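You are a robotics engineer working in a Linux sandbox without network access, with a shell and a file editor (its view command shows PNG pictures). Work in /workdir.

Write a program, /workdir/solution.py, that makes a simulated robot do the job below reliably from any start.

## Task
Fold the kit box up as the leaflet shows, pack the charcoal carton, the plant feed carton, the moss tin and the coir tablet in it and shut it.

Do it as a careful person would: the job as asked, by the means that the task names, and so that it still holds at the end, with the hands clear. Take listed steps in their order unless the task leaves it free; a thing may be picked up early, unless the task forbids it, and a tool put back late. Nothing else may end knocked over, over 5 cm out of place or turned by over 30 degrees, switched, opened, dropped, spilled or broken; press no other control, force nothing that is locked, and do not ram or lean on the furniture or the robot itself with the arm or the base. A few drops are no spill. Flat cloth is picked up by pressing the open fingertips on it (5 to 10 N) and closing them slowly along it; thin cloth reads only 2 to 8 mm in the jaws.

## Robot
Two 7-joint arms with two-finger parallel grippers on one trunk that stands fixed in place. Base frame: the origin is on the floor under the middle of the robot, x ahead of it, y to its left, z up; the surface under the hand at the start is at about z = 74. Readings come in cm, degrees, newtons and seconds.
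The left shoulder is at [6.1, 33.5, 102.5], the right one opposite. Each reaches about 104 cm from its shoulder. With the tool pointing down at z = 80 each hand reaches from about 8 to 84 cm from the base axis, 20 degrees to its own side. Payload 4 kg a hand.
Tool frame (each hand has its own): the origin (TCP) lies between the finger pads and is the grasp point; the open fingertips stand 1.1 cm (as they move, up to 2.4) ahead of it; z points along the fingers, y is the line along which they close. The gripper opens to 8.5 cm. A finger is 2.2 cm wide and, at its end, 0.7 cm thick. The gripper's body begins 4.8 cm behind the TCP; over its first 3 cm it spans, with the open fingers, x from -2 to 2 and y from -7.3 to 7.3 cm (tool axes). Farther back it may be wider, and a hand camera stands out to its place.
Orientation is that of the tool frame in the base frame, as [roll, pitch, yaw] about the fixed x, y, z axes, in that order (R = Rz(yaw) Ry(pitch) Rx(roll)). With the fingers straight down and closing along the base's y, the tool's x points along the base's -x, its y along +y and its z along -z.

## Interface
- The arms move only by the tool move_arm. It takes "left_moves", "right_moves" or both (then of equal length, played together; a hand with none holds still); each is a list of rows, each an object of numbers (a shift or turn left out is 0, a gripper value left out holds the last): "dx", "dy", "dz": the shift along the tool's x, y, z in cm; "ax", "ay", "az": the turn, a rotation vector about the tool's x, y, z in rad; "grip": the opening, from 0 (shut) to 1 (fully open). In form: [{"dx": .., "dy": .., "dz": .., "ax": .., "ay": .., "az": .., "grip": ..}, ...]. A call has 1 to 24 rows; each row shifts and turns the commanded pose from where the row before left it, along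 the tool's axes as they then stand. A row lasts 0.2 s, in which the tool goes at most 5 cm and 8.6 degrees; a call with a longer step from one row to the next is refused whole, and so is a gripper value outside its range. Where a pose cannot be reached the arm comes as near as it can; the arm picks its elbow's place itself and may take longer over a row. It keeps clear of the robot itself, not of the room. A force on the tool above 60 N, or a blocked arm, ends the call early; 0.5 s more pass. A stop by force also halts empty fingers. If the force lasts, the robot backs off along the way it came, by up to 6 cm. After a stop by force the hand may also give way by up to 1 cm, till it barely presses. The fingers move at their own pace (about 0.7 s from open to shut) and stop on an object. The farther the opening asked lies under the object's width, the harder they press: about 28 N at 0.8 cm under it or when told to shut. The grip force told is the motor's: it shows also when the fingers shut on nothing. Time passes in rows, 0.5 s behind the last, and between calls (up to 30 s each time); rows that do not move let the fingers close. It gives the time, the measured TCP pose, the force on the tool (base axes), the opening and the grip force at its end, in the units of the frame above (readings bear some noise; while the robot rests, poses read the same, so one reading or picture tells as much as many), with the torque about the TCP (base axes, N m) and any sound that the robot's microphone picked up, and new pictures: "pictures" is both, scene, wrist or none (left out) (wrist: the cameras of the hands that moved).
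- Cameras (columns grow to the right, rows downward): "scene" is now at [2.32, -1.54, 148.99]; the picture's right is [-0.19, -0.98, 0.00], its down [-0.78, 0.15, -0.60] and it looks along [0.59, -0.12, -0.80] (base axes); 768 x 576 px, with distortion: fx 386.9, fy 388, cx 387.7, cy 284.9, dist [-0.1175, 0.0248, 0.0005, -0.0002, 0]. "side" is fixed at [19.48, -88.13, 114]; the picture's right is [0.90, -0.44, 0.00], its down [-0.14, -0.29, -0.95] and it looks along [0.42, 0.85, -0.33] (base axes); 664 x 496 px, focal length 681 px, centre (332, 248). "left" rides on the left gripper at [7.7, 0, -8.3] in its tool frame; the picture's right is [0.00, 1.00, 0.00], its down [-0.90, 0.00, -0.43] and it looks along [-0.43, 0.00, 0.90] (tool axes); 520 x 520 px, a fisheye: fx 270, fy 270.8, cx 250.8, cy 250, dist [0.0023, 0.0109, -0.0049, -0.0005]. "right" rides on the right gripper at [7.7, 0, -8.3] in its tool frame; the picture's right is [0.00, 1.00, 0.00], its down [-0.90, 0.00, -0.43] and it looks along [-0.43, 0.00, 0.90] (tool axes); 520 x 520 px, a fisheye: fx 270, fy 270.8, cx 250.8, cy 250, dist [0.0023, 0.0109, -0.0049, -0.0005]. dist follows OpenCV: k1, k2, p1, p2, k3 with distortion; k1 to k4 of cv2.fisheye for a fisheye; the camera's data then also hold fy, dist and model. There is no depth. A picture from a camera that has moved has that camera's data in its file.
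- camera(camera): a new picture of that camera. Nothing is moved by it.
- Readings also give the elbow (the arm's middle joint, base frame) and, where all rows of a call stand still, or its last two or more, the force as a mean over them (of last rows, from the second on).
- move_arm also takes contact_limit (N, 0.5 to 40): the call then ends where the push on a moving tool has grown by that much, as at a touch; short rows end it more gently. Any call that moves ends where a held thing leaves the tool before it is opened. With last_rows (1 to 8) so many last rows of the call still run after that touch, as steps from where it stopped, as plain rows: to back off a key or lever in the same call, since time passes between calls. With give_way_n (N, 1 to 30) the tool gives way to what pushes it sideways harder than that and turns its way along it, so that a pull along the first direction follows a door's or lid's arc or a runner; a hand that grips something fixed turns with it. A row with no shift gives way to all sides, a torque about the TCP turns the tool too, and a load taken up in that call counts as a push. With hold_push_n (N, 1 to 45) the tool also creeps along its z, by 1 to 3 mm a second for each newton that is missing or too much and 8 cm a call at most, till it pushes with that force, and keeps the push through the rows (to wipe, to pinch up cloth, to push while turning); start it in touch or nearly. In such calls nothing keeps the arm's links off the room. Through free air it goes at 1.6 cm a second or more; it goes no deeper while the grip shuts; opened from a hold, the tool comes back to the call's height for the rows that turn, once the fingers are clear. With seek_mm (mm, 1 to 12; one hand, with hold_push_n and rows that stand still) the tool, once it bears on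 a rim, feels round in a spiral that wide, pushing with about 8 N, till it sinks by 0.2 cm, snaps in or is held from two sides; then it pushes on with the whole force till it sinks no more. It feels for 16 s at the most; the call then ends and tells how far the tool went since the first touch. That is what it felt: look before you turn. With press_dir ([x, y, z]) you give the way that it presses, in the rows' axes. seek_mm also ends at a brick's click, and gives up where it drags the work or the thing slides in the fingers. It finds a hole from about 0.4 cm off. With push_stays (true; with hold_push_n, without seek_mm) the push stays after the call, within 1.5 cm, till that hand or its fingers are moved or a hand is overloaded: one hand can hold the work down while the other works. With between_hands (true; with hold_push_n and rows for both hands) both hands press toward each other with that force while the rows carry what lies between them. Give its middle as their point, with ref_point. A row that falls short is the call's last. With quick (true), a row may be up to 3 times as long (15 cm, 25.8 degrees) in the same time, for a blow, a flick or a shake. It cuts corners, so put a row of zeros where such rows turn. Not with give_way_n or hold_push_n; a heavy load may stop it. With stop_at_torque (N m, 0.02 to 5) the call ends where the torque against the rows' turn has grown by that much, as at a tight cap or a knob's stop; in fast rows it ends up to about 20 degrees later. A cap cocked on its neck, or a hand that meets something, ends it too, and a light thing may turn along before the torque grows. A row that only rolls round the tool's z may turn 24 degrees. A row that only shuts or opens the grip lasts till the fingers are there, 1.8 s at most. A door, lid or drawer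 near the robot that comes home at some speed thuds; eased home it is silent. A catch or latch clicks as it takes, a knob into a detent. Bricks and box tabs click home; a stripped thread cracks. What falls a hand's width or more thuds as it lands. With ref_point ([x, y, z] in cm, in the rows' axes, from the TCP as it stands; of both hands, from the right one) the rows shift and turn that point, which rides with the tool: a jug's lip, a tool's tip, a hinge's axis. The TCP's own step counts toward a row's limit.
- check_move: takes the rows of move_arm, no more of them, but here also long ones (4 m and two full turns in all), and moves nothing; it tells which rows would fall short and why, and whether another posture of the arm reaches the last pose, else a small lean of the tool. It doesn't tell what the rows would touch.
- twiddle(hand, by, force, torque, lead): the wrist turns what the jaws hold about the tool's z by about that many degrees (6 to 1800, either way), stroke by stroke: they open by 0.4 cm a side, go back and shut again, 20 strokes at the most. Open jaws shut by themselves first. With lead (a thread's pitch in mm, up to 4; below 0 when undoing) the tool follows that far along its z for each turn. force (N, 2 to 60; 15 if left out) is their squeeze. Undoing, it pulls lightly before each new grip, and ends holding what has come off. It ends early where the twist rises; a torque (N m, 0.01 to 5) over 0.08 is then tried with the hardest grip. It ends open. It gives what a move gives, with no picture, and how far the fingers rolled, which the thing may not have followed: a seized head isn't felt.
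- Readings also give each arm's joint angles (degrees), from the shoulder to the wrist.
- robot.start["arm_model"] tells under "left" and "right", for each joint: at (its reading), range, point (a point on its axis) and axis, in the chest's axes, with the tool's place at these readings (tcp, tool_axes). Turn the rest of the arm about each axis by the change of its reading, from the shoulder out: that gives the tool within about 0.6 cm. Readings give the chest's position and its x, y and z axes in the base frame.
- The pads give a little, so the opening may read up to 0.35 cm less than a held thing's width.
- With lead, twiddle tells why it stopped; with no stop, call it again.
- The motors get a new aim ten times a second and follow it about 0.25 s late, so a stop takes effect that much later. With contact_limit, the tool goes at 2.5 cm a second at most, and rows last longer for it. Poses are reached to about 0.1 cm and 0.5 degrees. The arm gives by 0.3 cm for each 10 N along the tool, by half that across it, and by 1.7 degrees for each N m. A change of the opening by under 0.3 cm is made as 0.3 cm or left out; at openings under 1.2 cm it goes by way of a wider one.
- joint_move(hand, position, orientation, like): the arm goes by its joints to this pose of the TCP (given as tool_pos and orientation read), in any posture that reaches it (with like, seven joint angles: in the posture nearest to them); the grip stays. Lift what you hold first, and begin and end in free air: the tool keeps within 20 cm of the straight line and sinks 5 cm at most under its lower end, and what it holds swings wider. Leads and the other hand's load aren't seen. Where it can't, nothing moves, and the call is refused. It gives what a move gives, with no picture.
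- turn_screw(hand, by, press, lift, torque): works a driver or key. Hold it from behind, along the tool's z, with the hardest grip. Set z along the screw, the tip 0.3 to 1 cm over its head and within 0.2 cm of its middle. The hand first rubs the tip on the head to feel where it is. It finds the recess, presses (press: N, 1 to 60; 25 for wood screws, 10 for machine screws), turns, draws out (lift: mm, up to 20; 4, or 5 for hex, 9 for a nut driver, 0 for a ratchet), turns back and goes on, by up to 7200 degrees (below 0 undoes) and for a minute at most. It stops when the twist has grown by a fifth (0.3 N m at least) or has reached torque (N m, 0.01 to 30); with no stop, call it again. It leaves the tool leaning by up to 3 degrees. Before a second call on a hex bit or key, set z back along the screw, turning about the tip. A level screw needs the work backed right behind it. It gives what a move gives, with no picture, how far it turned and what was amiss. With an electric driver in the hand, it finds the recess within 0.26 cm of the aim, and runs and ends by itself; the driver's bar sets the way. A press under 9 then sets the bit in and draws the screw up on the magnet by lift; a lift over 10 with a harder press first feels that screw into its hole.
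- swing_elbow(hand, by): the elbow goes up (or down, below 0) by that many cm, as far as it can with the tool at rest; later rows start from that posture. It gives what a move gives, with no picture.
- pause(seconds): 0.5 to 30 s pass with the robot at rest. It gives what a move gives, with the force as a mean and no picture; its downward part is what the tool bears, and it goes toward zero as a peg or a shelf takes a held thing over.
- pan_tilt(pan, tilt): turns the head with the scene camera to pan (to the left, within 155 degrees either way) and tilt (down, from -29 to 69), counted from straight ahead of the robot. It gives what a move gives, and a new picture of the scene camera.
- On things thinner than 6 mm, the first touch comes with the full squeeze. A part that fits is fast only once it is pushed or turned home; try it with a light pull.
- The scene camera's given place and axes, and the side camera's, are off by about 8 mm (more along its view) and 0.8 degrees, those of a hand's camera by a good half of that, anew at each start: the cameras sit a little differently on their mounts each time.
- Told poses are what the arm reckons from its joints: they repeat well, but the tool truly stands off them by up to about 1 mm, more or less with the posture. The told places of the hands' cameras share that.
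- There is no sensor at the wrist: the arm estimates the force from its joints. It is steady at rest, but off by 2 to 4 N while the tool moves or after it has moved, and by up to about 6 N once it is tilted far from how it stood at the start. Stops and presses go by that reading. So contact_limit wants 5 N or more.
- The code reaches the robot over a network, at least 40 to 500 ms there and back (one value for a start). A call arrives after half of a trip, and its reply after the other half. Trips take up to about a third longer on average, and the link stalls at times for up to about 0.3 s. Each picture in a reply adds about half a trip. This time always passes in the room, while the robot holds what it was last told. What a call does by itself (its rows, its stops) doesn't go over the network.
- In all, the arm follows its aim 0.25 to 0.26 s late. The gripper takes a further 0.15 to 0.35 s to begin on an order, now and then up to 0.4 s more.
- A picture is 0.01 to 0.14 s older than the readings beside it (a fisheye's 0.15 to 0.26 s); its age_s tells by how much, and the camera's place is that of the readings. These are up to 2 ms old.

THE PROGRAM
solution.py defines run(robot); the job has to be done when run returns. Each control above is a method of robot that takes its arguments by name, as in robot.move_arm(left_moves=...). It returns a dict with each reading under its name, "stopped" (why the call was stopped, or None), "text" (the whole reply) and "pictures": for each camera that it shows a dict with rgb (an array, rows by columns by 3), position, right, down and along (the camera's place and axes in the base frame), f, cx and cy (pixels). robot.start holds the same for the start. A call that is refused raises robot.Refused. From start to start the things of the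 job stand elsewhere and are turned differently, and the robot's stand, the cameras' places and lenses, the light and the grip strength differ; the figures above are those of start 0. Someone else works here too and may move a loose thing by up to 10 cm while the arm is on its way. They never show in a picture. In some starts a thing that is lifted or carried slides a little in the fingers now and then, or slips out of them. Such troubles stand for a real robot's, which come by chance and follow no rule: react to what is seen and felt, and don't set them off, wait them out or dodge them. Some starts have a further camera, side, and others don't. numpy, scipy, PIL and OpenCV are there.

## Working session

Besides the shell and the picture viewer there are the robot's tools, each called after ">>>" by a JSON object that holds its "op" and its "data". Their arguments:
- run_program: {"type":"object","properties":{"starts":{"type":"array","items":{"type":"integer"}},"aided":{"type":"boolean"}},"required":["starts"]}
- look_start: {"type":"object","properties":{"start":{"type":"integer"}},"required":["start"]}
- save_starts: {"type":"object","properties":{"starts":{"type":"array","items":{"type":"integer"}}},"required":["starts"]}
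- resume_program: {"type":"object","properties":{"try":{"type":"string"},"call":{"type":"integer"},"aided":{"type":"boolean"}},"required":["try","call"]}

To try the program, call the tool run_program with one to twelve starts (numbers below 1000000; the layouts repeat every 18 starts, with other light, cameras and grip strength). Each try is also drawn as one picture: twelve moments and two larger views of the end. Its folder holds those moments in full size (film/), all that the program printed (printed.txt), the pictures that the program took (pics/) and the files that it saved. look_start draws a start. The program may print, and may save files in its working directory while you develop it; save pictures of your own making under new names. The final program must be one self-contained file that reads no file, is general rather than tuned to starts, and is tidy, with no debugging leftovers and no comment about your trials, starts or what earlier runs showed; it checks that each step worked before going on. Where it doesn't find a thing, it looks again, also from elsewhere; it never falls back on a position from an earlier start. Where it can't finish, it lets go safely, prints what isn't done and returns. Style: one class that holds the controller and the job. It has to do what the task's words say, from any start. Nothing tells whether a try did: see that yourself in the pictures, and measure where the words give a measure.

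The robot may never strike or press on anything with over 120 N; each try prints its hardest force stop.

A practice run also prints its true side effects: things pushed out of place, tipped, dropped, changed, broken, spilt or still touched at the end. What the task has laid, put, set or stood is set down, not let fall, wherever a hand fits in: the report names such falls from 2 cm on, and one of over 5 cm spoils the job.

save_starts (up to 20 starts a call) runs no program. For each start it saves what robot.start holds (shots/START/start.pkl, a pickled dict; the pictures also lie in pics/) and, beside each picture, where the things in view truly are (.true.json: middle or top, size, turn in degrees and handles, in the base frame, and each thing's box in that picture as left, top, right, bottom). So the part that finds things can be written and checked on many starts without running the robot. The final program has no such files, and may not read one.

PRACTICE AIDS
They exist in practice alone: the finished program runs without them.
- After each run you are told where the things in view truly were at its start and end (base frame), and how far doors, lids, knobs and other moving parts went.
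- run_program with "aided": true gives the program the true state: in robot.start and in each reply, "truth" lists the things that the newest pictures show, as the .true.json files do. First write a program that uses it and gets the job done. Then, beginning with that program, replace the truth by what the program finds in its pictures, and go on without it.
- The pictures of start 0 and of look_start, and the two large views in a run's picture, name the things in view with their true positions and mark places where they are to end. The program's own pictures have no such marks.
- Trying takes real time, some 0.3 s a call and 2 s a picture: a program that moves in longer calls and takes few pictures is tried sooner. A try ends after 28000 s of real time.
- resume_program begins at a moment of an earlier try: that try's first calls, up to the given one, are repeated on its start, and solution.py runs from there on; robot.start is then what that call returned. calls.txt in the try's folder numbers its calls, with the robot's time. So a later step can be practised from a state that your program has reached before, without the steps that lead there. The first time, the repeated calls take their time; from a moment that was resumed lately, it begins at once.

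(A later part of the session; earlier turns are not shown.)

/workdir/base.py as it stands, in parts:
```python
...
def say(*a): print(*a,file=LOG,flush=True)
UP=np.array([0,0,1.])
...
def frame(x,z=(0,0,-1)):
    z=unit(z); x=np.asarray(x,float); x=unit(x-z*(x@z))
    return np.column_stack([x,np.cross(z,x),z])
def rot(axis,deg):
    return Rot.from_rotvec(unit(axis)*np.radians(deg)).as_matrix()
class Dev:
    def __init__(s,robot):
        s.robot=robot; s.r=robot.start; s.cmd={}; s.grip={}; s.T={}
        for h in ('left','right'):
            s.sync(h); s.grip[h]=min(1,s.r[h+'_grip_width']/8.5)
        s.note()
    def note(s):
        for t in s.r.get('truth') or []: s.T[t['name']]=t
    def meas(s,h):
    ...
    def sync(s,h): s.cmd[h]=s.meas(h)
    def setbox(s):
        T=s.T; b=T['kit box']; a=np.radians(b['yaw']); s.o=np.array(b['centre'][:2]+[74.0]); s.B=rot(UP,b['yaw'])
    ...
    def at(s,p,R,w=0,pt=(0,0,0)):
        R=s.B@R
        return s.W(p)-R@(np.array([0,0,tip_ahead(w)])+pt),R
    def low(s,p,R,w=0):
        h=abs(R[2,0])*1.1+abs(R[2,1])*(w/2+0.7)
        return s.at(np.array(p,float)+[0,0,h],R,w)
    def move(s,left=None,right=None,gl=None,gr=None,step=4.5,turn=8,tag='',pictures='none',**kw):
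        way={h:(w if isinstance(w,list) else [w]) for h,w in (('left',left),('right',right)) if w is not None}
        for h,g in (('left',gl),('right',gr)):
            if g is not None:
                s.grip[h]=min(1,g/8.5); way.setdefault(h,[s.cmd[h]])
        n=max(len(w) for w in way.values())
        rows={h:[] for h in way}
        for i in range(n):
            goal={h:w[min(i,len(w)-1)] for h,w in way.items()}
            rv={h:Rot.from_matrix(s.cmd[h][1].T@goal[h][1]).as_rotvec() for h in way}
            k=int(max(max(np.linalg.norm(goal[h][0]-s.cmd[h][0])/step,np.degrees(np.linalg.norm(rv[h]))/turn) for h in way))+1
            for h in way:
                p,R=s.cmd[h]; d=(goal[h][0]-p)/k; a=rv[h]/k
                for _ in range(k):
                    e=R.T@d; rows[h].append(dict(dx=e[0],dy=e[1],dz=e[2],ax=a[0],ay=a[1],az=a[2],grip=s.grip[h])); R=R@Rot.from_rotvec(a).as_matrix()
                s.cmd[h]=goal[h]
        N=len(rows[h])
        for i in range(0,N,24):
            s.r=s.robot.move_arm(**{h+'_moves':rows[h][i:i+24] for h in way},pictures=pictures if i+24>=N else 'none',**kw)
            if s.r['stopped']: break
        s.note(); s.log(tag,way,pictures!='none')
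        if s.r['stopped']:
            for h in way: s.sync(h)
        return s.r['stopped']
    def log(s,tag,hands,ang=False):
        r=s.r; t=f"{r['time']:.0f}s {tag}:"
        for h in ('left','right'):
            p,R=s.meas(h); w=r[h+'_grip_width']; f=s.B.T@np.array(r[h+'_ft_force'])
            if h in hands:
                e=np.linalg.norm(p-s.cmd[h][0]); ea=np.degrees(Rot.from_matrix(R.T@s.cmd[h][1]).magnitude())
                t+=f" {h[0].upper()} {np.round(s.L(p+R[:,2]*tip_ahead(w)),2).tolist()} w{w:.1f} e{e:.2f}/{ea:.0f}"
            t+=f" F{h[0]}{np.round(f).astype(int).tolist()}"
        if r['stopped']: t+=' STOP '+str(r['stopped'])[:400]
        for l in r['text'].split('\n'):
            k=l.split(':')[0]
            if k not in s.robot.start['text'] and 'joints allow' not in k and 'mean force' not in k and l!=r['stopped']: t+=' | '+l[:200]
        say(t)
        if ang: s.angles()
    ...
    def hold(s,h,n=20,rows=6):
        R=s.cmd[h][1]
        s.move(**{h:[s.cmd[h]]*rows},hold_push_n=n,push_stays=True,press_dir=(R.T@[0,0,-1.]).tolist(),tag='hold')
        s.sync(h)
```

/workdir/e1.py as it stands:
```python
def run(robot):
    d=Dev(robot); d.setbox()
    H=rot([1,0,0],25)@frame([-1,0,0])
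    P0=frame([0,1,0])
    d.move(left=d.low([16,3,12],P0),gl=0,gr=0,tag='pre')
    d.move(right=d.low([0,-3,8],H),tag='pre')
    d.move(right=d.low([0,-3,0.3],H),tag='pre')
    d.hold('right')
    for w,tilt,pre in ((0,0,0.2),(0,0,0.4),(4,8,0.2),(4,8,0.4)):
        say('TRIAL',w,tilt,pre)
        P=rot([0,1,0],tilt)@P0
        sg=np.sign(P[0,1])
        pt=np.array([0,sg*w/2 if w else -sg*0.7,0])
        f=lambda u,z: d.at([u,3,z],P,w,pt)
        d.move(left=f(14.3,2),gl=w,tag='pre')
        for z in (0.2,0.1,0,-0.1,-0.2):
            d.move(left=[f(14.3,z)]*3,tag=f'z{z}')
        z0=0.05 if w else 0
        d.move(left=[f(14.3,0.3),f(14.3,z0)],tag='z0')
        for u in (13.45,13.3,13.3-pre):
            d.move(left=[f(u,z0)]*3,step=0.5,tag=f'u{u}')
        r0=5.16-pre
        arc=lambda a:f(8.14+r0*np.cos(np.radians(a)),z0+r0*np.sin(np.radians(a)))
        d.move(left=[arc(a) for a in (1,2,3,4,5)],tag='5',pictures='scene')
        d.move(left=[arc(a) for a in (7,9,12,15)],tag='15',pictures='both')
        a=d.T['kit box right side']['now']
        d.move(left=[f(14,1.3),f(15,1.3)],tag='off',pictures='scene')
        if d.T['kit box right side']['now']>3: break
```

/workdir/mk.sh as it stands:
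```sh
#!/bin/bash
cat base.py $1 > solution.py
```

```bash
cd /workdir; ./lg | sed 's/| right_still.*//; s/BW=.*RS=/RS=/'
```

```text
3s pre: L [6.31, 5.11, 17.33] w0.0 e11.26/41 Fl[0, -1, 1] R [-1.57, -34.44, 25.65] w0.0 e0.02/0 Fr[-1, -1, 0] | left hand out of reach, approached as far as the arm can: row 7 (row 7: joint 6, 7 at its end (1 is at the shoulder); short by 0.5 cm and 2.0 degrees)
5s pre: Fl[-1, -2, 1] R [0.03, -2.98, 8.29] w0.0 e0.05/0 Fr[-1, -1, -2]
6s pre: Fl[0, -2, 1] R [0.05, -2.95, 0.66] w0.0 e0.10/0 Fr[-1, -1, -1]
8s hold: Fl[0, -2, 1] R [0.13, -2.94, 0.28] w0.0 e0.34/1 Fr[-5, -8, 20] 
TRIAL 0 0 0.2
10s pre: L [5.53, 4.44, 7.3] w0.0 e10.94/41 Fl[0, -1, 0] Fr[-5, -8, 20] 
11s z0.2: L [5.55, 4.42, 5.56] w0.0 e10.96/41 Fl[0, 0, 1] Fr[-5, -8, 20] 
13s z0.1: L [5.57, 4.5, 5.44] w0.0 e10.94/41 Fl[-1, -1, 1] Fr[-5, -7, 20] 
14s z0: L [5.58, 4.44, 5.37] w0.0 e10.94/41 Fl[1, 0, 1] Fr[-5, -7, 20] 
15s z-0.1: L [5.54, 4.41, 5.29] w0.0 e10.98/41 Fl[1, -1, 1] Fr[-5, -7, 20] 
17s z-0.2: L [5.55, 4.51, 5.16] w0.0 e10.97/41 Fl[0, 0, 0] Fr[-5, -8, 20] 
18s z0: L [5.54, 4.42, 5.34] w0.0 e10.96/41 Fl[-2, -1, 0] Fr[-5, -8, 20] 
20s u13.45: L [4.89, 3.85, 5.38] w0.0 e10.75/41 Fl[-1, 0, 1] Fr[-5, -8, 20] 
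21s u13.3: L [4.74, 3.85, 5.32] w0.0 e10.71/41 Fl[-1, 0, 0] Fr[-5, -8, 20] 
22s u13.100000000000001: L [4.62, 3.69, 5.34] w0.0 e10.64/41 Fl[-1, 0, 0] Fr[-5, -7, 20] 
24s 5: L [4.58, 3.61, 5.85] w0.0 e10.70/41 Fl[0, -1, 0] Fr[-5, -7, 20] 
       RS=0 WT=-0 box [-0.0, 0.1, 0.1] y-3.0 t0
26s 15: L [4.52, 3.58, 6.65] w0.0 e10.59/41 Fl[0, 0, -1] Fr[-5, -7, 20] 
       RS=0 WT=-0 box [-0.0, 0.1, 0.1] y-3.0 t0
27s off: L [6.08, 4.92, 6.7] w0.0 e11.20/41 Fl[-1, -1, 1] Fr[-5, -7, 20] 
       RS=0 WT=-0 box [-0.0, 0.1, 0.1] y-3.0 t0
TRIAL 0 0 0.4
28s pre: L [5.54, 4.42, 7.39] w0.0 e10.98/41 Fl[0, 0, 0] Fr[-4, -7, 20] 
30s z0.2: L [5.51, 4.48, 5.61] w0.0 e11.02/41 Fl[1, 0, 0] Fr[-4, -7, 20] 
31s z0.1: L [5.54, 4.43, 5.42] w0.0 e10.95/41 Fl[1, 0, 0] Fr[-4, -7, 20] 
32s z0: L [5.51, 4.41, 5.37] w0.0 e11.00/41 Fl[1, 0, 0] Fr[-4, -7, 20] 
34s z-0.1: L [5.5, 4.41, 5.29] w0.0 e11.02/41 Fl[1, 1, 1] Fr[-4, -7, 20] 
35s z-0.2: L [5.56, 4.52, 5.17] w0.0 e10.96/41 Fl[0, 0, 0] Fr[-4, -7, 19] 
36s z0: L [5.53, 4.45, 5.41] w0.0 e11.00/41 Fl[-1, -2, 0] Fr[-4, -7, 19] 
38s u13.45: L [4.85, 3.87, 5.37] w0.0 e10.77/41 Fl[0, 0, 0] Fr[-4, -6, 19] 
40s u13.3: L [4.75, 3.75, 5.41] w0.0 e10.74/41 Fl[0, 0, -1] Fr[-4, -7, 19] 
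41s u12.9: L [4.43, 3.49, 5.36] w0.0 e10.63/41 Fl[0, 1, 0] Fr[-4, -6, 19] 
43s 5: L [4.43, 3.55, 5.79] w0.0 e10.63/41 Fl[0, 0, -1] Fr[-4, -6, 19] 
       RS=0 WT=-0 box [0.1, 0.2, 0.1] y-3.0 t0
44s 15: L [4.27, 3.45, 6.57] w0.0 e10.62/41 Fl[-1, 0, 1] Fr[-4, -6, 19] 
       RS=0 WT=-0 box [0.1, 0.2, 0.1] y-3.0 t0
46s off: L [6.06, 4.92, 6.69] w0.0 e11.21/41 Fl[-1, -1, 0] Fr[-4, -6, 19] 
       RS=0 WT=-0 box [0.1, 0.2, 0.1] y-3.0 t0
TRIAL 4 8 0.2
48s pre: L [3.52, 2.73, 7.69] w4.0 e10.40/41 Fl[0, -1, 1] Fr[-4, -6, 19] 
49s z0.2: L [3.47, 2.71, 5.82] w4.0 e10.41/41 Fl[-1, 0, 0] Fr[-4, -6, 19] 
50s z0.1: L [3.45, 2.67, 5.75] w4.0 e10.44/41 Fl[-2, 0, 0] Fr[-4, -6, 19] 
52s z0: L [3.49, 2.68, 5.63] w4.0 e10.40/41 Fl[-1, 0, 0] Fr[-3, -6, 19] 
53s z-0.1: L [3.47, 2.66, 5.57] w4.0 e10.43/41 Fl[-1, 0, 0] Fr[-4, -6, 19] 
55s z-0.2: L [3.49, 2.66, 5.47] w4.0 e10.42/41 Fl[-1, 1, 0] Fr[-3, -6, 19] 
56s z0: L [3.48, 2.74, 5.69] w4.0 e10.41/41 Fl[0, -1, 0] Fr[-3, -6, 19] 
58s u13.45: L [2.97, 2.3, 5.86] w4.0 e10.22/41 Fl[0, 2, 2] Fr[-4, -7, 19] 
59s u13.3: L [2.88, 2.23, 5.88] w4.0 e10.18/41 Fl[1, 2, 2] Fr[-4, -7, 19] 
60s u13.100000000000001: L [2.68, 2.14, 5.94] w4.0 e10.22/41 Fl[2, 4, 4] Fr[-4, -7, 19] 
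62s 5: L [2.52, 1.85, 6.08] w4.0 e10.21/41 Fl[-1, 0, 1] Fr[-3, -5, 19] 
       RS=0 WT=-0 box [0.1, 0.2, 0.1] y-3.0 t0
64s 15: L [2.47, 1.82, 7.03] w4.0 e10.19/41 Fl[0, -1, 0] Fr[-3, -5, 19] 
       RS=0 WT=-0 box [0.1, 0.2, 0.1] y-3.0 t0
66s off: L [3.98, 3.13, 6.91] w4.0 e10.57/41 Fl[0, -1, 0] Fr[-3, -5, 19] 
       RS=0 WT=-0 box [0.1, 0.2, 0.1] y-3.0 t0
TRIAL 4 8 0.4
67s pre: L [3.47, 2.69, 7.7] w4.0 e10.45/41 Fl[0, 0, 0] Fr[-3, -5, 19] 
68s z0.2: L [3.48, 2.68, 5.85] w4.0 e10.42/41 Fl[0, -2, 1] Fr[-3, -5, 19] 
70s z0.1: L [3.43, 2.66, 5.79] w4.0 e10.48/41 Fl[1, -2, 2] Fr[-3, -5, 19] 
71s z0: L [3.45, 2.62, 5.66] w4.0 e10.44/41 Fl[0, -1, 1] Fr[-3, -5, 19] 
72s z-0.1: L [3.5, 2.73, 5.55] w4.0 e10.40/41 Fl[0, -2, 2] Fr[-3, -5, 19] 
74s z-0.2: L [3.45, 2.73, 5.47] w4.0 e10.45/41 Fl[0, -2, 2] Fr[-3, -5, 19] 
75s z0: L [3.46, 2.67, 5.7] w4.0 e10.43/41 Fl[0, -2, 0] Fr[-3, -5, 19] 
77s u13.45: L [2.88, 2.25, 5.9] w4.0 e10.32/41 Fl[2, 3, 3] Fr[-3, -6, 19] 
78s u13.3: L [2.78, 2.21, 5.94] w4.0 e10.30/41 Fl[3, 3, 3] Fr[-3, -6, 19] 
80s u12.9: L [2.58, 2.05, 6.0] w4.0 e10.18/41 Fl[3, 5, 6] Fr[-4, -6, 19] 
81s 5: L [2.38, 1.75, 6.07] w4.0 e10.18/41 Fl[0, 2, 2] Fr[-3, -6, 19] 
       RS=0 WT=-0 box [0.1, 0.2, 0.1] y-3.0 t0
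83s 15: L [2.25, 1.63, 6.89] w4.0 e10.17/41 Fl[-1, 0, 1] Fr[-2, -5, 19] 
       RS=0 WT=-0 box [0.1, 0.2, 0.1] y-3.0 t0
85s off: L [3.97, 3.11, 6.89] w4.0 e10.57/41 Fl[-1, 0, 0] Fr[-3, -5, 19] 
       RS=0 WT=-0 box [0.1, 0.2, 0.1] y-3.0 t0
```

```bash
cd /workdir; python3 - <<'E'
s=open('base.py').read()
a=s.index("            rv={h:"); b=s.index("        N=len(rows[h])")
s=s[:a]+'''            A={h:split(s.cmd[h][1],h) for h in way}; Z={h:split(goal[h][1],h) for h in way}
            k=int(max(max(np.linalg.norm(goal[h][0]-s.cmd[h][0])/step,np.linalg.norm(Z[h]-A[h])/turn) for h in way))+1
            for h in way:
                p,R=s.cmd[h]; d=(goal[h][0]-p)/k
                for j in range(k):
                    Q=join(A[h]+(Z[h]-A[h])*(j+1)/k); a=Rot.from_matrix(R.T@Q).as_rotvec()
                    e=R.T@d; rows[h].append(dict(dx=e[0],dy=e[1],dz=e[2],ax=a[0],ay=a[1],az=a[2],grip=s.grip[h])); R=Q
                s.cmd[h]=goal[h]
'''+s[b:]
s=s.replace("class Dev:",'''def split(R,h):
    z=R[:,2]; ax=np.cross(-UP,z); n=np.linalg.norm(ax)
    t=ax/n*np.arctan2(n,-z[2]) if n>1e-9 else np.zeros(3)
    x=Rot.from_rotvec(-t).apply(R[:,0]); lo=140 if h=='left' else -135
    return np.array([*np.degrees(t[:2]),(np.degrees(np.arctan2(x[1],x[0]))-lo)%360+lo])
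def join(v):
    return Rot.from_rotvec(np.radians([v[0],v[1],0])).as_matrix()@rot(UP,v[2])@np.diag([1.,-1,-1])
class Dev:''')
s=s.replace("            if s.r['stopped']: break\n","            if s.r['stopped'] or 'out of reach' in s.r['text']: break\n")
s=s.replace("        if s.r['stopped']:\n            for h in way","        if 'out of reach' in s.r['text']:\n            say(s.r['left_joint angles'],s.r['right_joint angles']); raise RuntimeError('reach')\n        if s.r['stopped']:\n            for h in way")
s=s.replace("and 'mean force' not in k","and 'mean force' not in k and 'still pressing' not in k")
open('base.py','w').write(s)
s=open('e1.py').read()
s=s.replace("for z in (0.2,0.1,0,-0.1,-0.2):","for z in (0.1,0,-0.1,-0.2) if pre<0.3 else ():")
s=s.replace("d.move(left=d.low([16,3,12],P0)","d.move(left=d.low([8,10,20],P0),gl=0,gr=0,tag='pre');d.move(left=d.low([16,3,12],P0)")
open('e1.py','w').write(s)
E
./mk.sh e1.py
```

```text
(no output)
```

>>> {"op": "run_program", "data": {"starts": [13], "aided": true}}

```text
start 13: the program ran to its end; ended at 76 s after 46 calls; force stops 0; side effects: kit box is still touched; picture: runs/007_start13/film.png
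truly, at the start (base frame, cm): kit box middle [54.5, 15.7, 74.1], turned -3.0 degrees; charcoal carton middle [72.1, -4.1, 75.0], turned 16.0 degrees; kit box inside top [54.5, 15.9, 74.3], turned -3.0 degrees; plant feed carton middle [67.1, -15.9, 75.0], turned -9.0 degrees; moss tin middle [56.2, -18.7, 75.0], turned 169.0 degrees; coir tablet middle [52.1, -10.2, 74.9], turned -31.0 degrees; kit box left back ear middle [44.4, 27.5, 74.1], turned to 0.0 degrees (shut 90.0, open 0.0); kit box back wall middle [55.0, 27.0, 74.1], turned to -0.0 degrees (shut 90.0, open 0.0); kit box left side middle [43.8, 16.3, 74.1], turned to -0.0 degrees (shut 90.0, open 0.0); kit box left lid wing middle [45.9, 38.5, 74.1], turned to 0.0 degrees (shut 90.0, open 0.0); kit box lid middle [55.6, 37.6, 74.1], turned to 0.0 degrees (shut 90.0, open 0.0); kit box right back ear middle [65.7, 26.4, 74.1], turned to 0.0 degrees (shut 90.0, open 0.0); kit box right side middle [65.2, 15.2, 74.1], turned to -0.0 degrees (shut 90.0, open 0.0); kit box left front ear middle [43.2, 5.1, 74.1], turned to -0.0 degrees (shut 90.0, open 0.0); kit box inner wall middle [53.6, -1.2, 74.1], turned to -0.0 degrees (shut 90.0, open 0.0); kit box front wall middle [53.9, 4.5, 74.1], turned to -0.0 degrees (shut 90.0, open 0.0)
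truly, at the end (base frame, cm): kit box middle [54.6, 15.9, 74.1], turned -3.0 degrees; charcoal carton middle [72.1, -4.1, 75.0], turned 16.0 degrees; kit box inside top [54.6, 16.1, 74.3], turned -3.0 degrees; plant feed carton middle [67.1, -15.9, 75.0], turned -9.0 degrees; moss tin middle [56.2, -18.7, 75.0], turned 169.0 degrees; coir tablet middle [52.1, -10.2, 74.9], turned -31.0 degrees; kit box right side middle [65.3, 15.4, 74.1], turned to 0.0 degrees (shut 90.0, open 0.0); kit box front wall middle [54.1, 4.7, 74.1], turned to 0.0 degrees (shut 90.0, open 0.0); kit box right back ear middle [65.9, 26.6, 74.2], turned to 0.0 degrees (shut 90.0, open 0.0); kit box wall top middle [53.9, 1.8, 74.2], turned to -0.0 degrees (shut 90.0, open 0.0); kit box left side middle [43.9, 16.5, 74.1], turned to 0.0 degrees (shut 90.0, open 0.0); kit box left front ear middle [43.4, 5.2, 74.2], turned to 0.0 degrees (shut 90.0, open 0.0); kit box inner wall middle [53.8, -1.0, 74.2], turned to -0.0 degrees (shut 90.0, open 0.0); kit box right front ear middle [64.8, 4.2, 74.2], turned to 0.0 degrees (shut 90.0, open 0.0); kit box back wall middle [55.2, 27.1, 74.1], turned to 0.0 degrees (shut 90.0, open 0.0); kit box left back ear middle [44.5, 27.6, 74.2], turned to 0.0 degrees (shut 90.0, open 0.0)
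truly, parts that move: kit box left back ear turns from 90 (shut) to 0 (open) degrees: 0 at the start, 0 to 0 on the way, 0 at the end; kit box back wall turns from 90 (shut) to 0 (open) degrees: -0 at the start, -0 to -0 on the way, 0 at the end; kit box left side turns from 90 (shut) to 0 (open) degrees: -0 at the start, -0 to -0 on the way, 0 at the end; kit box left lid wing turns from 90 (shut) to 0 (open) degrees: 0 at the start, 0 to 0 on the way, 0 at the end; kit box lid turns from 90 (shut) to 0 (open) degrees: 0 at the start, 0 to 0 on the way, 0 at the end; kit box right back ear turns from 90 (shut) to 0 (open) degrees: 0 at the start, 0 to 0 on the way, 0 at the end; kit box right side turns from 90 (shut) to 0 (open) degrees: -0 at the start, -0 to -0 on the way, 0 at the end; kit box left front ear turns from 90 (shut) to 0 (open) degrees: -0 at the start, -0 to -0 on the way, 0 at the end
```

```bash
cd /workdir; ./lg | sed 's/BW=.*RS=/RS=/'
```

```text
8s pre: L [8.02, 9.93, 20.12] w0.0 e0.14/0 Fl[-1, 0, 1] R [-1.55, -34.44, 25.65] w0.0 e0.01/0 Fr[-1, -1, 0]
10s pre: L [16.02, 2.9, 12.16] w0.0 e0.19/0 Fl[-1, 1, 1] R [-1.56, -34.44, 25.65] w0.0 e0.02/0 Fr[0, -2, -2]
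12s pre: Fl[0, -2, 1] R [0.07, -3.0, 8.37] w0.0 e0.10/0 Fr[0, 0, -1]
13s pre: Fl[0, -2, 1] R [0.0, -2.96, 0.69] w0.0 e0.09/0 Fr[-1, -1, -1]
15s hold: Fl[0, -2, 1] R [0.05, -2.94, 0.3] w0.0 e0.31/1 Fr[-5, -7, 20]
TRIAL 0 0 0.2
17s pre: L [15.14, 2.95, 2.21] w0.0 e0.25/0 Fl[0, -1, 1] Fr[-5, -7, 20]
19s z0.1: L [15.06, 3.03, 0.28] w0.0 e0.19/0 Fl[1, 0, 0] Fr[-6, -7, 20]
20s z0: L [15.1, 2.97, 0.21] w0.0 e0.23/0 Fl[0, 0, 1] Fr[-5, -7, 20]
22s z-0.1: L [15.12, 2.97, 0.11] w0.0 e0.24/0 Fl[0, 0, 0] Fr[-5, -7, 20]
23s z-0.2: L [15.09, 2.95, 0.04] w0.0 e0.26/0 Fl[0, 0, 0] Fr[-5, -7, 20]
24s z0: L [15.13, 2.91, 0.19] w0.0 e0.24/0 Fl[-1, -2, 0] Fr[-5, -7, 19]
26s u13.45: L [14.28, 2.95, 0.22] w0.0 e0.26/0 Fl[0, 0, 0] Fr[-5, -7, 19]
27s u13.3: L [14.1, 2.93, 0.16] w0.0 e0.20/0 Fl[0, 0, 1] Fr[-5, -7, 20]
29s u13.100000000000001: L [13.84, 2.94, 0.17] w0.0 e0.18/0 Fl[0, 1, 1] Fr[-5, -7, 19]
31s 5: L [13.78, 2.97, 0.55] w0.0 e0.12/0 Fl[1, 0, 0] Fr[-5, -7, 19]
       RS=0 WT=-0 box [0.1, 0.2, 0.1] y-3.0 t0
33s 15: L [13.72, 2.9, 1.45] w0.0 e0.21/0 Fl[0, -1, 1] Fr[-5, -7, 19]
       RS=0 WT=-0 box [0.1, 0.2, 0.1] y-3.0 t0
34s off: L [15.76, 2.95, 1.45] w0.0 e0.16/0 Fl[-1, 0, 1] Fr[-5, -7, 20]
       RS=0 WT=-0 box [0.1, 0.2, 0.1] y-3.0 t0
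TRIAL 0 0 0.4
36s pre: L [14.99, 2.87, 2.13] w0.0 e0.18/0 Fl[0, -1, 0] Fr[-5, -6, 19]
37s z0: L [15.06, 2.94, 0.17] w0.0 e0.18/0 Fl[-1, -2, 1] Fr[-5, -7, 19]
38s u13.45: L [14.2, 2.9, 0.17] w0.0 e0.20/0 Fl[0, -1, 1] Fr[-5, -6, 19]
40s u13.3: L [14.05, 2.95, 0.17] w0.0 e0.18/0 Fl[-1, -1, 1] Fr[-5, -6, 19]
41s u12.9: L [13.7, 2.96, 0.26] w0.0 e0.27/0 Fl[1, -1, 2] Fr[-5, -6, 19]
43s 5: L [13.63, 2.93, 0.53] w0.0 e0.14/0 Fl[-1, -1, -1] Fr[-5, -6, 19]
       RS=0 WT=-0 box [0.1, 0.2, 0.1] y-3.0 t0
44s 15: L [13.46, 2.98, 1.39] w0.0 e0.16/0 Fl[-2, 0, 0] Fr[-5, -6, 19]
       RS=0 WT=-0 box [0.1, 0.2, 0.1] y-3.0 t0
46s off: L [15.72, 2.96, 1.43] w0.0 e0.14/0 Fl[0, -1, 0] Fr[-5, -6, 19]
       RS=0 WT=-0 box [0.1, 0.2, 0.1] y-3.0 t0
TRIAL 4 8 0.2
47s pre: L [12.41, 2.98, 2.48] w4.0 e0.22/0 Fl[1, -2, 1] Fr[-5, -6, 19]
49s z0.1: L [12.32, 2.95, 0.47] w4.0 e0.10/0 Fl[0, 0, 1] Fr[-5, -6, 19]
50s z0: L [12.31, 2.94, 0.44] w4.0 e0.18/0 Fl[0, 0, 1] Fr[-5, -6, 19]
52s z-0.1: L [12.36, 2.97, 0.31] w4.0 e0.14/0 Fl[0, 0, 1] Fr[-5, -6, 19]
53s z-0.2: L [12.34, 2.97, 0.3] w4.0 e0.23/0 Fl[0, 0, 2] Fr[-4, -6, 19]
54s z0: L [12.28, 2.91, 0.45] w4.0 e0.16/0 Fl[-1, 0, 0] Fr[-4, -6, 19]
56s u13.45: L [11.5, 2.97, 0.47] w4.0 e0.15/0 Fl[0, -1, 1] Fr[-4, -6, 20]
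57s u13.3: L [11.37, 2.96, 0.49] w4.0 e0.17/0 Fl[0, -2, 1] Fr[-4, -6, 20]
59s u13.100000000000001: L [11.19, 2.96, 0.53] w4.0 e0.22/0 Fl[1, -1, 2] Fr[-4, -6, 20]
60s 5: L [11.07, 2.95, 0.89] w4.0 e0.15/0 Fl[0, -2, 0] Fr[-4, -6, 20]
       RS=0 WT=-0 box [0.1, 0.2, 0.1] y-3.0 t0
62s 15: L [10.91, 2.96, 1.74] w4.0 e0.14/0 Fl[0, -1, 1] Fr[-4, -6, 20]
       RS=0 WT=-0 box [0.1, 0.2, 0.1] y-3.0 t0
64s off: L [13.02, 2.95, 1.66] w4.0 e0.10/0 Fl[-1, -1, 1] Fr[-4, -6, 20]
       RS=0 WT=-0 box [0.1, 0.2, 0.1] y-3.0 t0
TRIAL 4 8 0.4
65s pre: L [12.32, 2.89, 2.39] w4.0 e0.16/0 Fl[-1, -1, 0] Fr[-4, -5, 20]
66s z0: L [12.32, 2.94, 0.44] w4.0 e0.13/0 Fl[1, 0, 1] Fr[-4, -5, 20]
68s u13.45: L [11.48, 2.98, 0.47] w4.0 e0.15/0 Fl[0, 0, 0] Fr[-4, -5, 20]
69s u13.3: L [11.3, 2.94, 0.51] w4.0 e0.19/0 Fl[0, 0, 0] Fr[-4, -5, 20]
70s u12.9: L [10.91, 2.93, 0.59] w4.0 e0.27/0 Fl[1, 0, 2] Fr[-4, -6, 20]
72s 5: L [10.86, 2.95, 0.85] w4.0 e0.13/0 Fl[0, 0, 0] Fr[-4, -6, 20]
       RS=0 WT=-0 box [0.1, 0.2, 0.1] y-3.0 t0
74s 15: L [10.74, 2.92, 1.71] w4.0 e0.17/0 Fl[0, 0, 1] Fr[-4, -6, 20]
       RS=0 WT=-0 box [0.1, 0.2, 0.1] y-3.0 t0
76s off: L [13.02, 2.97, 1.76] w4.0 e0.19/0 Fl[-1, 0, 2] Fr[-4, -6, 20]
       RS=0 WT=-0 box [0.1, 0.2, 0.1] y-3.0 t0
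```

```bash
cd /workdir; cat > e1.py <<'E'
def run(robot):
    d=Dev(robot); d.setbox()
    H=rot([1,0,0],25)@frame([-1,0,0])
    P0=frame([0,1,0])
    d.move(left=d.low([8,10,20],P0),gl=0,gr=0,tag='pre');d.move(left=d.low([16,3,12],P0))
    d.move(right=d.low([0,-3,8],H),tag='pre')
    d.move(right=d.low([0,-3,0.3],H),tag='pre')
    d.hold('right')
    for w,tilt,pre in ((0,0,0.3),(0,-6,0.3),(0,-6,0.6),(4,6,0.3),(4,6,0.6)):
        say('TRIAL',w,tilt,pre)
        P=rot([0,1,0],tilt)@P0
        sg=np.sign(P[0,1])
        pt=np.array([0,sg*w/2 if w else -sg*0.7,0])
        f=lambda u,z: d.at([u,3,z],P,w,pt)
        d.move(left=[f(14.3,2),f(14.3,1)],gl=w,tag='pre'); d.sync('left')
        z0=-0.3
        d.move(left=[f(14.0,z0)]*2,tag='z0')
        for u in (13.3,13.3-pre):
            d.move(left=[f(u,z0)]*3,step=0.5,tag=f'u{u}')
        r0=5.16-pre
        arc=lambda a:f(8.14+r0*np.cos(np.radians(a)),z0+r0*np.sin(np.radians(a)))
        d.move(left=[arc(a) for a in (1,2,3,4,5,6,7)],tag='7',pictures='scene')
        d.move(left=[arc(a) for a in (9,12,15)],tag='15',pictures='both')
        a=d.T['kit box right side']['now']
        if a>5: break
        d.move(left=[f(14,1.3),f(15,1.3)],tag='off')
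    d.move(left=[arc(a) for a in (20,25,30)],tag='30',pictures='scene')
    d.move(left=[arc(a) for a in (35,40,45)],tag='45',pictures='scene')
    d.move(left=f(14,3.2),tag='back',step=0.5,pictures='scene')
    for u in (10,8.3,7):
        d.move(left=f(u,3.2),tag='push',step=0.5,pictures='scene')
        d.move(left=f(12,3.2),tag='back',step=0.5,pictures='scene')
    robot.pause(seconds=20)
    d.move(left=f(13,8),tag='later',pictures='both')
E
./mk.sh e1.py
```

```text
(no output)
```

>>> {"op": "run_program", "data": {"starts": [13], "aided": true}}

```text
start 13: the program ran to its end; ended at 69 s after 23 calls; force stops 0; side effects: kit box is still touched; picture: runs/008_start13/film.png
truly, at the start (base frame, cm): kit box middle [54.5, 15.7, 74.1], turned -3.0 degrees; charcoal carton middle [72.1, -4.1, 75.0], turned 16.0 degrees; kit box inside top [54.5, 15.9, 74.3], turned -3.0 degrees; plant feed carton middle [67.1, -15.9, 75.0], turned -9.0 degrees; moss tin middle [56.2, -18.7, 75.0], turned 169.0 degrees; coir tablet middle [52.1, -10.2, 74.9], turned -31.0 degrees; kit box left back ear middle [44.4, 27.5, 74.1], turned to 0.0 degrees (shut 90.0, open 0.0); kit box back wall middle [55.0, 27.0, 74.1], turned to -0.0 degrees (shut 90.0, open 0.0); kit box left side middle [43.8, 16.3, 74.1], turned to -0.0 degrees (shut 90.0, open 0.0); kit box left lid wing middle [45.9, 38.5, 74.1], turned to 0.0 degrees (shut 90.0, open 0.0); kit box lid middle [55.6, 37.6, 74.1], turned to 0.0 degrees (shut 90.0, open 0.0); kit box right back ear middle [65.7, 26.4, 74.1], turned to 0.0 degrees (shut 90.0, open 0.0); kit box right side middle [65.2, 15.2, 74.1], turned to -0.0 degrees (shut 90.0, open 0.0); kit box left front ear middle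 [43.2, 5.1, 74.1], turned to -0.0 degrees (shut 90.0, open 0.0); kit box inner wall middle [53.6, -1.2, 74.1], turned to -0.0 degrees (shut 90.0, open 0.0); kit box front wall middle [53.9, 4.5, 74.1], turned to -0.0 degrees (shut 90.0, open 0.0)
truly, at the end (base frame, cm): kit box middle [54.6, 15.9, 74.1], turned -3.0 degrees; charcoal carton middle [72.1, -4.1, 75.0], turned 16.0 degrees; kit box inside top [54.6, 16.0, 74.3], turned -3.0 degrees; plant feed carton middle [67.1, -15.9, 75.0], turned -9.0 degrees; moss tin middle [56.2, -18.7, 75.0], turned 169.0 degrees; coir tablet middle [52.1, -10.2, 74.9], turned -31.0 degrees; kit box front wall middle [54.0, 4.7, 74.1], turned to 0.0 degrees (shut 90.0, open 0.0); kit box wall top middle [53.9, 1.8, 74.2], turned to -0.0 degrees (shut 90.0, open 0.0); kit box right side middle [65.3, 15.4, 74.1], turned to 0.0 degrees (shut 90.0, open 0.0); kit box left side middle [43.9, 16.4, 74.1], turned to 0.0 degrees (shut 90.0, open 0.0); kit box left front ear middle [43.3, 5.2, 74.2], turned to 0.0 degrees (shut 90.0, open 0.0); kit box right front ear middle [64.7, 4.1, 74.2], turned to 0.0 degrees (shut 90.0, open 0.0); kit box inner wall middle [53.7, -1.1, 74.2], turned to -0.0 degrees (shut 90.0, open 0.0); kit box right back ear middle [65.8, 26.5, 74.2], turned to 0.0 degrees (shut 90.0, open 0.0); kit box back wall middle [55.1, 27.1, 74.1], turned to 0.0 degrees (shut 90.0, open 0.0); kit box left back ear middle [44.4, 27.6, 74.2], turned to 0.0 degrees (shut 90.0, open 0.0)
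truly, parts that move: kit box left back ear turns from 90 (shut) to 0 (open) degrees: 0 at the start, 0 to 0 on the way, 0 at the end; kit box back wall turns from 90 (shut) to 0 (open) degrees: -0 at the start, -0 to -0 on the way, 0 at the end; kit box left side turns from 90 (shut) to 0 (open) degrees: -0 at the start, -0 to -0 on the way, 0 at the end; kit box left lid wing turns from 90 (shut) to 0 (open) degrees: 0 at the start, 0 to 0 on the way, 0 at the end; kit box lid turns from 90 (shut) to 0 (open) degrees: 0 at the start, 0 to 0 on the way, 0 at the end; kit box right back ear turns from 90 (shut) to 0 (open) degrees: 0 at the start, 0 to 0 on the way, 0 at the end; kit box right side turns from 90 (shut) to 0 (open) degrees: -0 at the start, -0 to 9.3 on the way, 0 at the end; kit box left front ear turns from 90 (shut) to 0 (open) degrees: -0 at the start, -0 to -0 on the way, 0 at the end
```

```bash
cd /workdir; ./lg | sed 's/BW=.*RS=/RS=/'
```

```text
8s pre: L [8.08, 9.94, 20.12] w0.0 e0.15/0 Fl[-1, 0, 0] R [-1.55, -34.44, 25.64] w0.0 e0.02/0 Fr[0, 0, -1]
10s : L [16.04, 2.96, 12.2] w0.0 e0.21/0 Fl[-2, 0, 1] Fr[0, 0, -1]
12s pre: Fl[-2, -1, 1] R [-0.02, -2.98, 8.37] w0.0 e0.09/0 Fr[-1, 0, 0]
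13s pre: Fl[-2, -1, 1] R [0.05, -2.98, 0.62] w0.0 e0.05/0 Fr[0, -1, -2]
15s hold: Fl[-2, -1, 1] R [0.07, -2.94, 0.29] w0.0 e0.32/1 Fr[-5, -7, 20]
TRIAL 0 0 0.3
17s pre: L [15.02, 2.87, 1.16] w0.0 e0.20/0 Fl[0, 1, 1] Fr[-5, -7, 20]
18s z0: L [14.77, 3.05, -0.03] w0.0 e0.28/0 Fl[-1, -2, 4] Fr[-5, -7, 20]
20s u13.3: L [14.17, 3.08, -0.03] w0.0 e0.32/0 Fl[2, 0, 4] Fr[-5, -7, 20]
21s u13.0: L [13.87, 3.06, -0.03] w0.0 e0.32/0 Fl[3, 0, 4] Fr[-5, -7, 20]
23s 7: L [13.79, 3.05, 0.22] w0.0 e0.14/0 Fl[4, 0, -1] Fr[-5, -7, 20]
       RS=3 WT=-0 box [-0.0, 0.1, 0.1] y-3.0 t0
25s 15: L [13.7, 3.06, 0.8] w0.0 e0.23/0 Fl[6, 1, -2] Fr[-5, -7, 20]
       RS=9 WT=-0 box [-0.0, 0.1, 0.1] y-3.0 t0
26s 30: L [13.01, 3.01, 2.09] w0.0 e0.06/0 Fl[1, 1, 0] Fr[-5, -6, 20]
       RS=0 WT=-0 box [-0.0, 0.1, 0.1] y-3.0 t0
28s 45: L [12.24, 3.08, 3.17] w0.0 e0.08/0 Fl[-1, -1, 1] Fr[-5, -6, 20]
       RS=0 WT=-0 box [-0.0, 0.1, 0.1] y-3.0 t0
30s back: L [14.61, 3.04, 3.16] w0.0 e0.10/0 Fl[-1, 0, 0] Fr[-5, -6, 19]
       RS=0 WT=-0 box [-0.0, 0.1, 0.1] y-3.0 t0
34s push: L [10.79, 3.09, 3.12] w0.0 e0.14/0 Fl[0, 0, 0] Fr[-5, -6, 19]
       RS=0 WT=-0 box [-0.0, 0.1, 0.1] y-3.0 t0
35s back: L [12.74, 3.1, 3.11] w0.0 e0.13/0 Fl[-1, -1, 0] Fr[-5, -6, 19]
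       RS=0 WT=-0 box [-0.0, 0.1, 0.1] y-3.0 t0
38s push: L [9.05, 3.08, 3.16] w0.0 e0.10/0 Fl[0, -1, 1] Fr[-5, -6, 19]
       RS=0 WT=-0 box [-0.0, 0.1, 0.1] y-3.0 t0
41s back: L [12.74, 3.11, 3.06] w0.0 e0.17/0 Fl[0, -1, 0] Fr[-4, -5, 19]
       RS=0 WT=-0 box [-0.0, 0.1, 0.1] y-3.0 t0
44s push: L [7.74, 3.02, 3.1] w0.0 e0.11/0 Fl[0, -1, 1] Fr[-4, -5, 19]
       RS=0 WT=-0 box [-0.0, 0.1, 0.1] y-3.0 t0
47s back: L [12.74, 3.11, 3.04] w0.0 e0.19/0 Fl[0, 1, 0] Fr[-4, -5, 19]
       RS=0 WT=-0 box [-0.0, 0.1, 0.1] y-3.0 t0
69s later: L [13.74, 3.12, 7.96] w0.0 e0.12/0 Fl[0, 0, 0] Fr[-4, -5, 19]
       RS=0 WT=-0 box [0.1, 0.2, 0.1] y-3.0 t0
```

```bash
cd /workdir; cat > e1.py <<'E'
def run(robot):
    d=Dev(robot); d.setbox()
    H=rot([1,0,0],25)@frame([-1,0,0])
    P0=frame([0,1,0])
    d.move(left=d.low([8,10,20],P0),gl=0,gr=0,tag='pre');d.move(left=d.low([16,3,12],P0))
    d.move(right=d.low([-1,-3,8],H),tag='pre')
    d.move(right=d.low([-1,-3,0.3],H),tag='pre')
    d.hold('right',30)
    for w,tilt,pre in ((0,0,0.8),(4,4,0.8),(4,4,1.2)):
        say('TRIAL',w,tilt,pre)
        P=rot([0,1,0],tilt)@P0
        sg=np.sign(P[0,1])
        pt=np.array([0,sg*w/2 if w else -sg*0.7,0])
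        f=lambda u,z: d.at([u,3,z],P,w,pt)
        d.move(left=[f(14.3,2),f(14.3,1)],gl=w,tag='pre'); d.sync('left')
        z0=-0.3
        d.move(left=[f(14.0,z0)]*2,tag='z0')
        for u in (13.3-pre,):
            d.move(left=[f(u,z0)]*3,step=0.5,tag=f'u{u}')
        arc=lambda a:f(8.14-pre+5.16*np.cos(np.radians(a)),z0+5.16*np.sin(np.radians(a)))
        d.move(left=[arc(a) for a in (3,6,9,12)],tag='12',pictures='scene')
        d.move(left=[arc(a) for a in (15,18,21)],tag='21',pictures='both')
        d.move(left=[arc(a) for a in (25,30)],tag='30',pictures='scene')
        a=d.T['kit box right side']['now']
        if a>5: break
        d.move(left=[f(15,2.3)],tag='off')
    d.move(left=[arc(a) for a in (35,40,45)],tag='45',pictures='both')
    for u in (10,8.3,7,6):
        d.move(left=f(u,3.0),tag='push',step=0.5,pictures='scene')
        d.move(left=f(u+3,3.0),tag='back',step=0.5,pictures='scene')
    robot.pause(seconds=20)
    d.move(left=f(13,8),tag='later',pictures='both')
E
./mk.sh e1.py
```

```text
(no output)
```

>>> {"op": "run_program", "data": {"starts": [13], "aided": true}}

```text
start 13: the program ran to its end; ended at 68 s after 23 calls; force stops 0; side effects: kit box is still touched; picture: runs/009_start13/film.png
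truly, at the start (base frame, cm): kit box middle [54.5, 15.7, 74.1], turned -3.0 degrees; charcoal carton middle [72.1, -4.1, 75.0], turned 16.0 degrees; kit box inside top [54.5, 15.9, 74.3], turned -3.0 degrees; plant feed carton middle [67.1, -15.9, 75.0], turned -9.0 degrees; moss tin middle [56.2, -18.7, 75.0], turned 169.0 degrees; coir tablet middle [52.1, -10.2, 74.9], turned -31.0 degrees; kit box left back ear middle [44.4, 27.5, 74.1], turned to 0.0 degrees (shut 90.0, open 0.0); kit box back wall middle [55.0, 27.0, 74.1], turned to -0.0 degrees (shut 90.0, open 0.0); kit box left side middle [43.8, 16.3, 74.1], turned to -0.0 degrees (shut 90.0, open 0.0); kit box left lid wing middle [45.9, 38.5, 74.1], turned to 0.0 degrees (shut 90.0, open 0.0); kit box lid middle [55.6, 37.6, 74.1], turned to 0.0 degrees (shut 90.0, open 0.0); kit box right back ear middle [65.7, 26.4, 74.1], turned to 0.0 degrees (shut 90.0, open 0.0); kit box right side middle [65.2, 15.2, 74.1], turned to -0.0 degrees (shut 90.0, open 0.0); kit box left front ear middle [43.2, 5.1, 74.1], turned to -0.0 degrees (shut 90.0, open 0.0); kit box inner wall middle [53.6, -1.2, 74.1], turned to -0.0 degrees (shut 90.0, open 0.0); kit box front wall middle [53.9, 4.5, 74.1], turned to -0.0 degrees (shut 90.0, open 0.0)
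truly, at the end (base frame, cm): kit box middle [54.6, 16.0, 74.1], turned -3.0 degrees; charcoal carton middle [72.1, -4.1, 75.0], turned 16.0 degrees; kit box inside top [54.6, 16.2, 74.3], turned -3.0 degrees; plant feed carton middle [67.1, -15.9, 75.0], turned -9.0 degrees; moss tin middle [56.2, -18.7, 75.0], turned 169.0 degrees; coir tablet middle [52.1, -10.2, 74.9], turned -31.0 degrees; kit box front wall middle [54.1, 4.8, 74.2], turned to 0.0 degrees (shut 90.0, open 0.0); kit box wall top middle [54.0, 1.9, 74.2], turned to -0.0 degrees (shut 90.0, open 0.0); kit box right side middle [65.3, 15.5, 74.7], turned to 13.6 degrees (shut 90.0, open 0.0); kit box left side middle [43.9, 16.5, 74.1], turned to 0.1 degrees (shut 90.0, open 0.0); kit box left front ear middle [43.4, 5.3, 74.2], turned to 0.0 degrees (shut 90.0, open 0.0); kit box inner wall middle [53.8, -0.9, 74.2], turned to -0.0 degrees (shut 90.0, open 0.0); kit box right back ear middle [65.7, 26.7, 74.7], turned to 0.0 degrees (shut 90.0, open 0.0); kit box right front ear middle [64.7, 4.3, 74.7], turned to 0.0 degrees (shut 90.0, open 0.0); kit box back wall middle [55.1, 27.2, 74.1], turned to 0.0 degrees (shut 90.0, open 0.0); kit box left back ear middle [44.4, 27.7, 74.2], turned to 0.0 degrees (shut 90.0, open 0.0)
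truly, parts that move: kit box left back ear turns from 90 (shut) to 0 (open) degrees: 0 at the start, 0 to 0 on the way, 0 at the end; kit box back wall turns from 90 (shut) to 0 (open) degrees: -0 at the start, -0 to -0 on the way, 0 at the end; kit box left side turns from 90 (shut) to 0 (open) degrees: -0 at the start, -0 to 0.1 on the way, 0.1 at the end; kit box left lid wing turns from 90 (shut) to 0 (open) degrees: 0 at the start, 0 to 0 on the way, 0 at the end; kit box lid turns from 90 (shut) to 0 (open) degrees: 0 at the start, 0 to 0 on the way, 0 at the end; kit box right back ear turns from 90 (shut) to 0 (open) degrees: 0 at the start, 0 to 0 on the way, 0 at the end; kit box right side turns from 90 (shut) to 0 (open) degrees: -0 at the start, -0 to 29.2 on the way, 13.6 at the end; kit box left front ear turns from 90 (shut) to 0 (open) degrees: -0 at the start, -0 to -0 on the way, 0 at the end
```

```bash
cd /workdir; ./lg | sed 's/BW=.*RS=/RS=/'
```

```text
8s pre: L [8.08, 9.94, 20.12] w0.0 e0.15/0 Fl[-1, 0, 0] R [-1.55, -34.44, 25.64] w0.0 e0.02/0 Fr[0, 0, -1]
10s : L [16.04, 2.96, 12.2] w0.0 e0.21/0 Fl[-2, 0, 1] Fr[0, 0, -1]
12s pre: Fl[-2, 0, 1] R [-0.99, -3.0, 8.3] w0.0 e0.01/0 Fr[-2, 0, -1]
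13s pre: Fl[-1, -1, 1] R [-0.95, -2.92, 0.73] w0.0 e0.15/0 Fr[-1, -1, 0]
15s hold: Fl[-1, 0, 1] R [-0.9, -2.92, 0.29] w0.0 e0.34/1 Fr[-7, -11, 30]
TRIAL 0 0 0.8
17s pre: L [14.98, 2.95, 1.16] w0.0 e0.17/0 Fl[-1, 0, 1] Fr[-7, -10, 30]
18s z0: L [14.83, 2.98, -0.02] w0.0 e0.30/0 Fl[-1, 1, 4] Fr[-7, -10, 30]
20s u12.5: L [13.78, 3.01, -0.03] w0.0 e0.60/1 Fl[10, -1, 1] Fr[-7, -10, 30]
22s 12: L [13.63, 3.08, 0.86] w0.0 e0.52/1 Fl[10, 0, 0] Fr[-7, -10, 30]
       RS=10 WT=-0 box [-0.0, 0.2, 0.1] y-3.0 t0
23s 21: L [13.41, 3.1, 1.63] w0.0 e0.53/1 Fl[9, 1, -2] Fr[-7, -10, 30]
       RS=19 WT=-0 box [-0.0, 0.2, 0.1] y-3.0 t0
25s 30: L [13.01, 3.11, 2.47] w0.0 e0.51/1 Fl[10, 2, 0] Fr[-7, -9, 30]
       RS=29 WT=-0 box [-0.0, 0.2, 0.1] y-3.0 t0
27s 45: L [11.74, 3.03, 3.39] w0.0 e0.07/0 Fl[0, 0, 0] Fr[-7, -9, 30]
       RS=14 WT=-0 box [-0.0, 0.2, 0.1] y-3.0 t0
29s push: L [10.76, 2.98, 2.99] w0.0 e0.07/0 Fl[-1, -1, 0] Fr[-7, -9, 30]
       RS=14 WT=-0 box [-0.0, 0.2, 0.1] y-3.0 t0
31s back: L [13.77, 3.0, 2.95] w0.0 e0.09/0 Fl[0, 0, 1] Fr[-7, -9, 30]
       RS=14 WT=-0 box [-0.0, 0.2, 0.1] y-3.0 t0
34s push: L [9.1, 3.01, 2.97] w0.0 e0.10/0 Fl[1, 1, 0] Fr[-7, -9, 30]
       RS=14 WT=-0 box [-0.0, 0.2, 0.1] y-3.0 t0
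36s back: L [12.11, 3.0, 2.95] w0.0 e0.12/0 Fl[-1, -1, 1] Fr[-7, -9, 29]
       RS=14 WT=-0 box [-0.0, 0.2, 0.1] y-3.0 t0
39s push: L [7.82, 2.97, 3.04] w0.0 e0.13/0 Fl[0, -1, 0] Fr[-7, -9, 29]
       RS=14 WT=-0 box [-0.0, 0.2, 0.1] y-3.0 t0
41s back: L [10.8, 3.07, 2.99] w0.0 e0.12/0 Fl[-1, -1, 0] Fr[-6, -8, 29]
       RS=14 WT=-0 box [-0.0, 0.2, 0.1] y-3.0 t0
44s push: L [6.8, 2.92, 2.96] w0.0 e0.14/0 Fl[0, -1, 1] Fr[-6, -8, 29]
       RS=14 WT=-0 box [0.1, 0.3, 0.1] y-3.0 t0
46s back: L [9.81, 3.04, 2.9] w0.0 e0.16/0 Fl[-1, 0, 0] Fr[-6, -8, 29]
       RS=14 WT=-0 box [0.1, 0.3, 0.1] y-3.0 t0
68s later: L [13.75, 3.02, 7.96] w0.0 e0.07/0 Fl[0, -1, 1] Fr[-5, -7, 28]
       RS=14 WT=-0 box [0.1, 0.3, 0.1] y-3.0 t0
```

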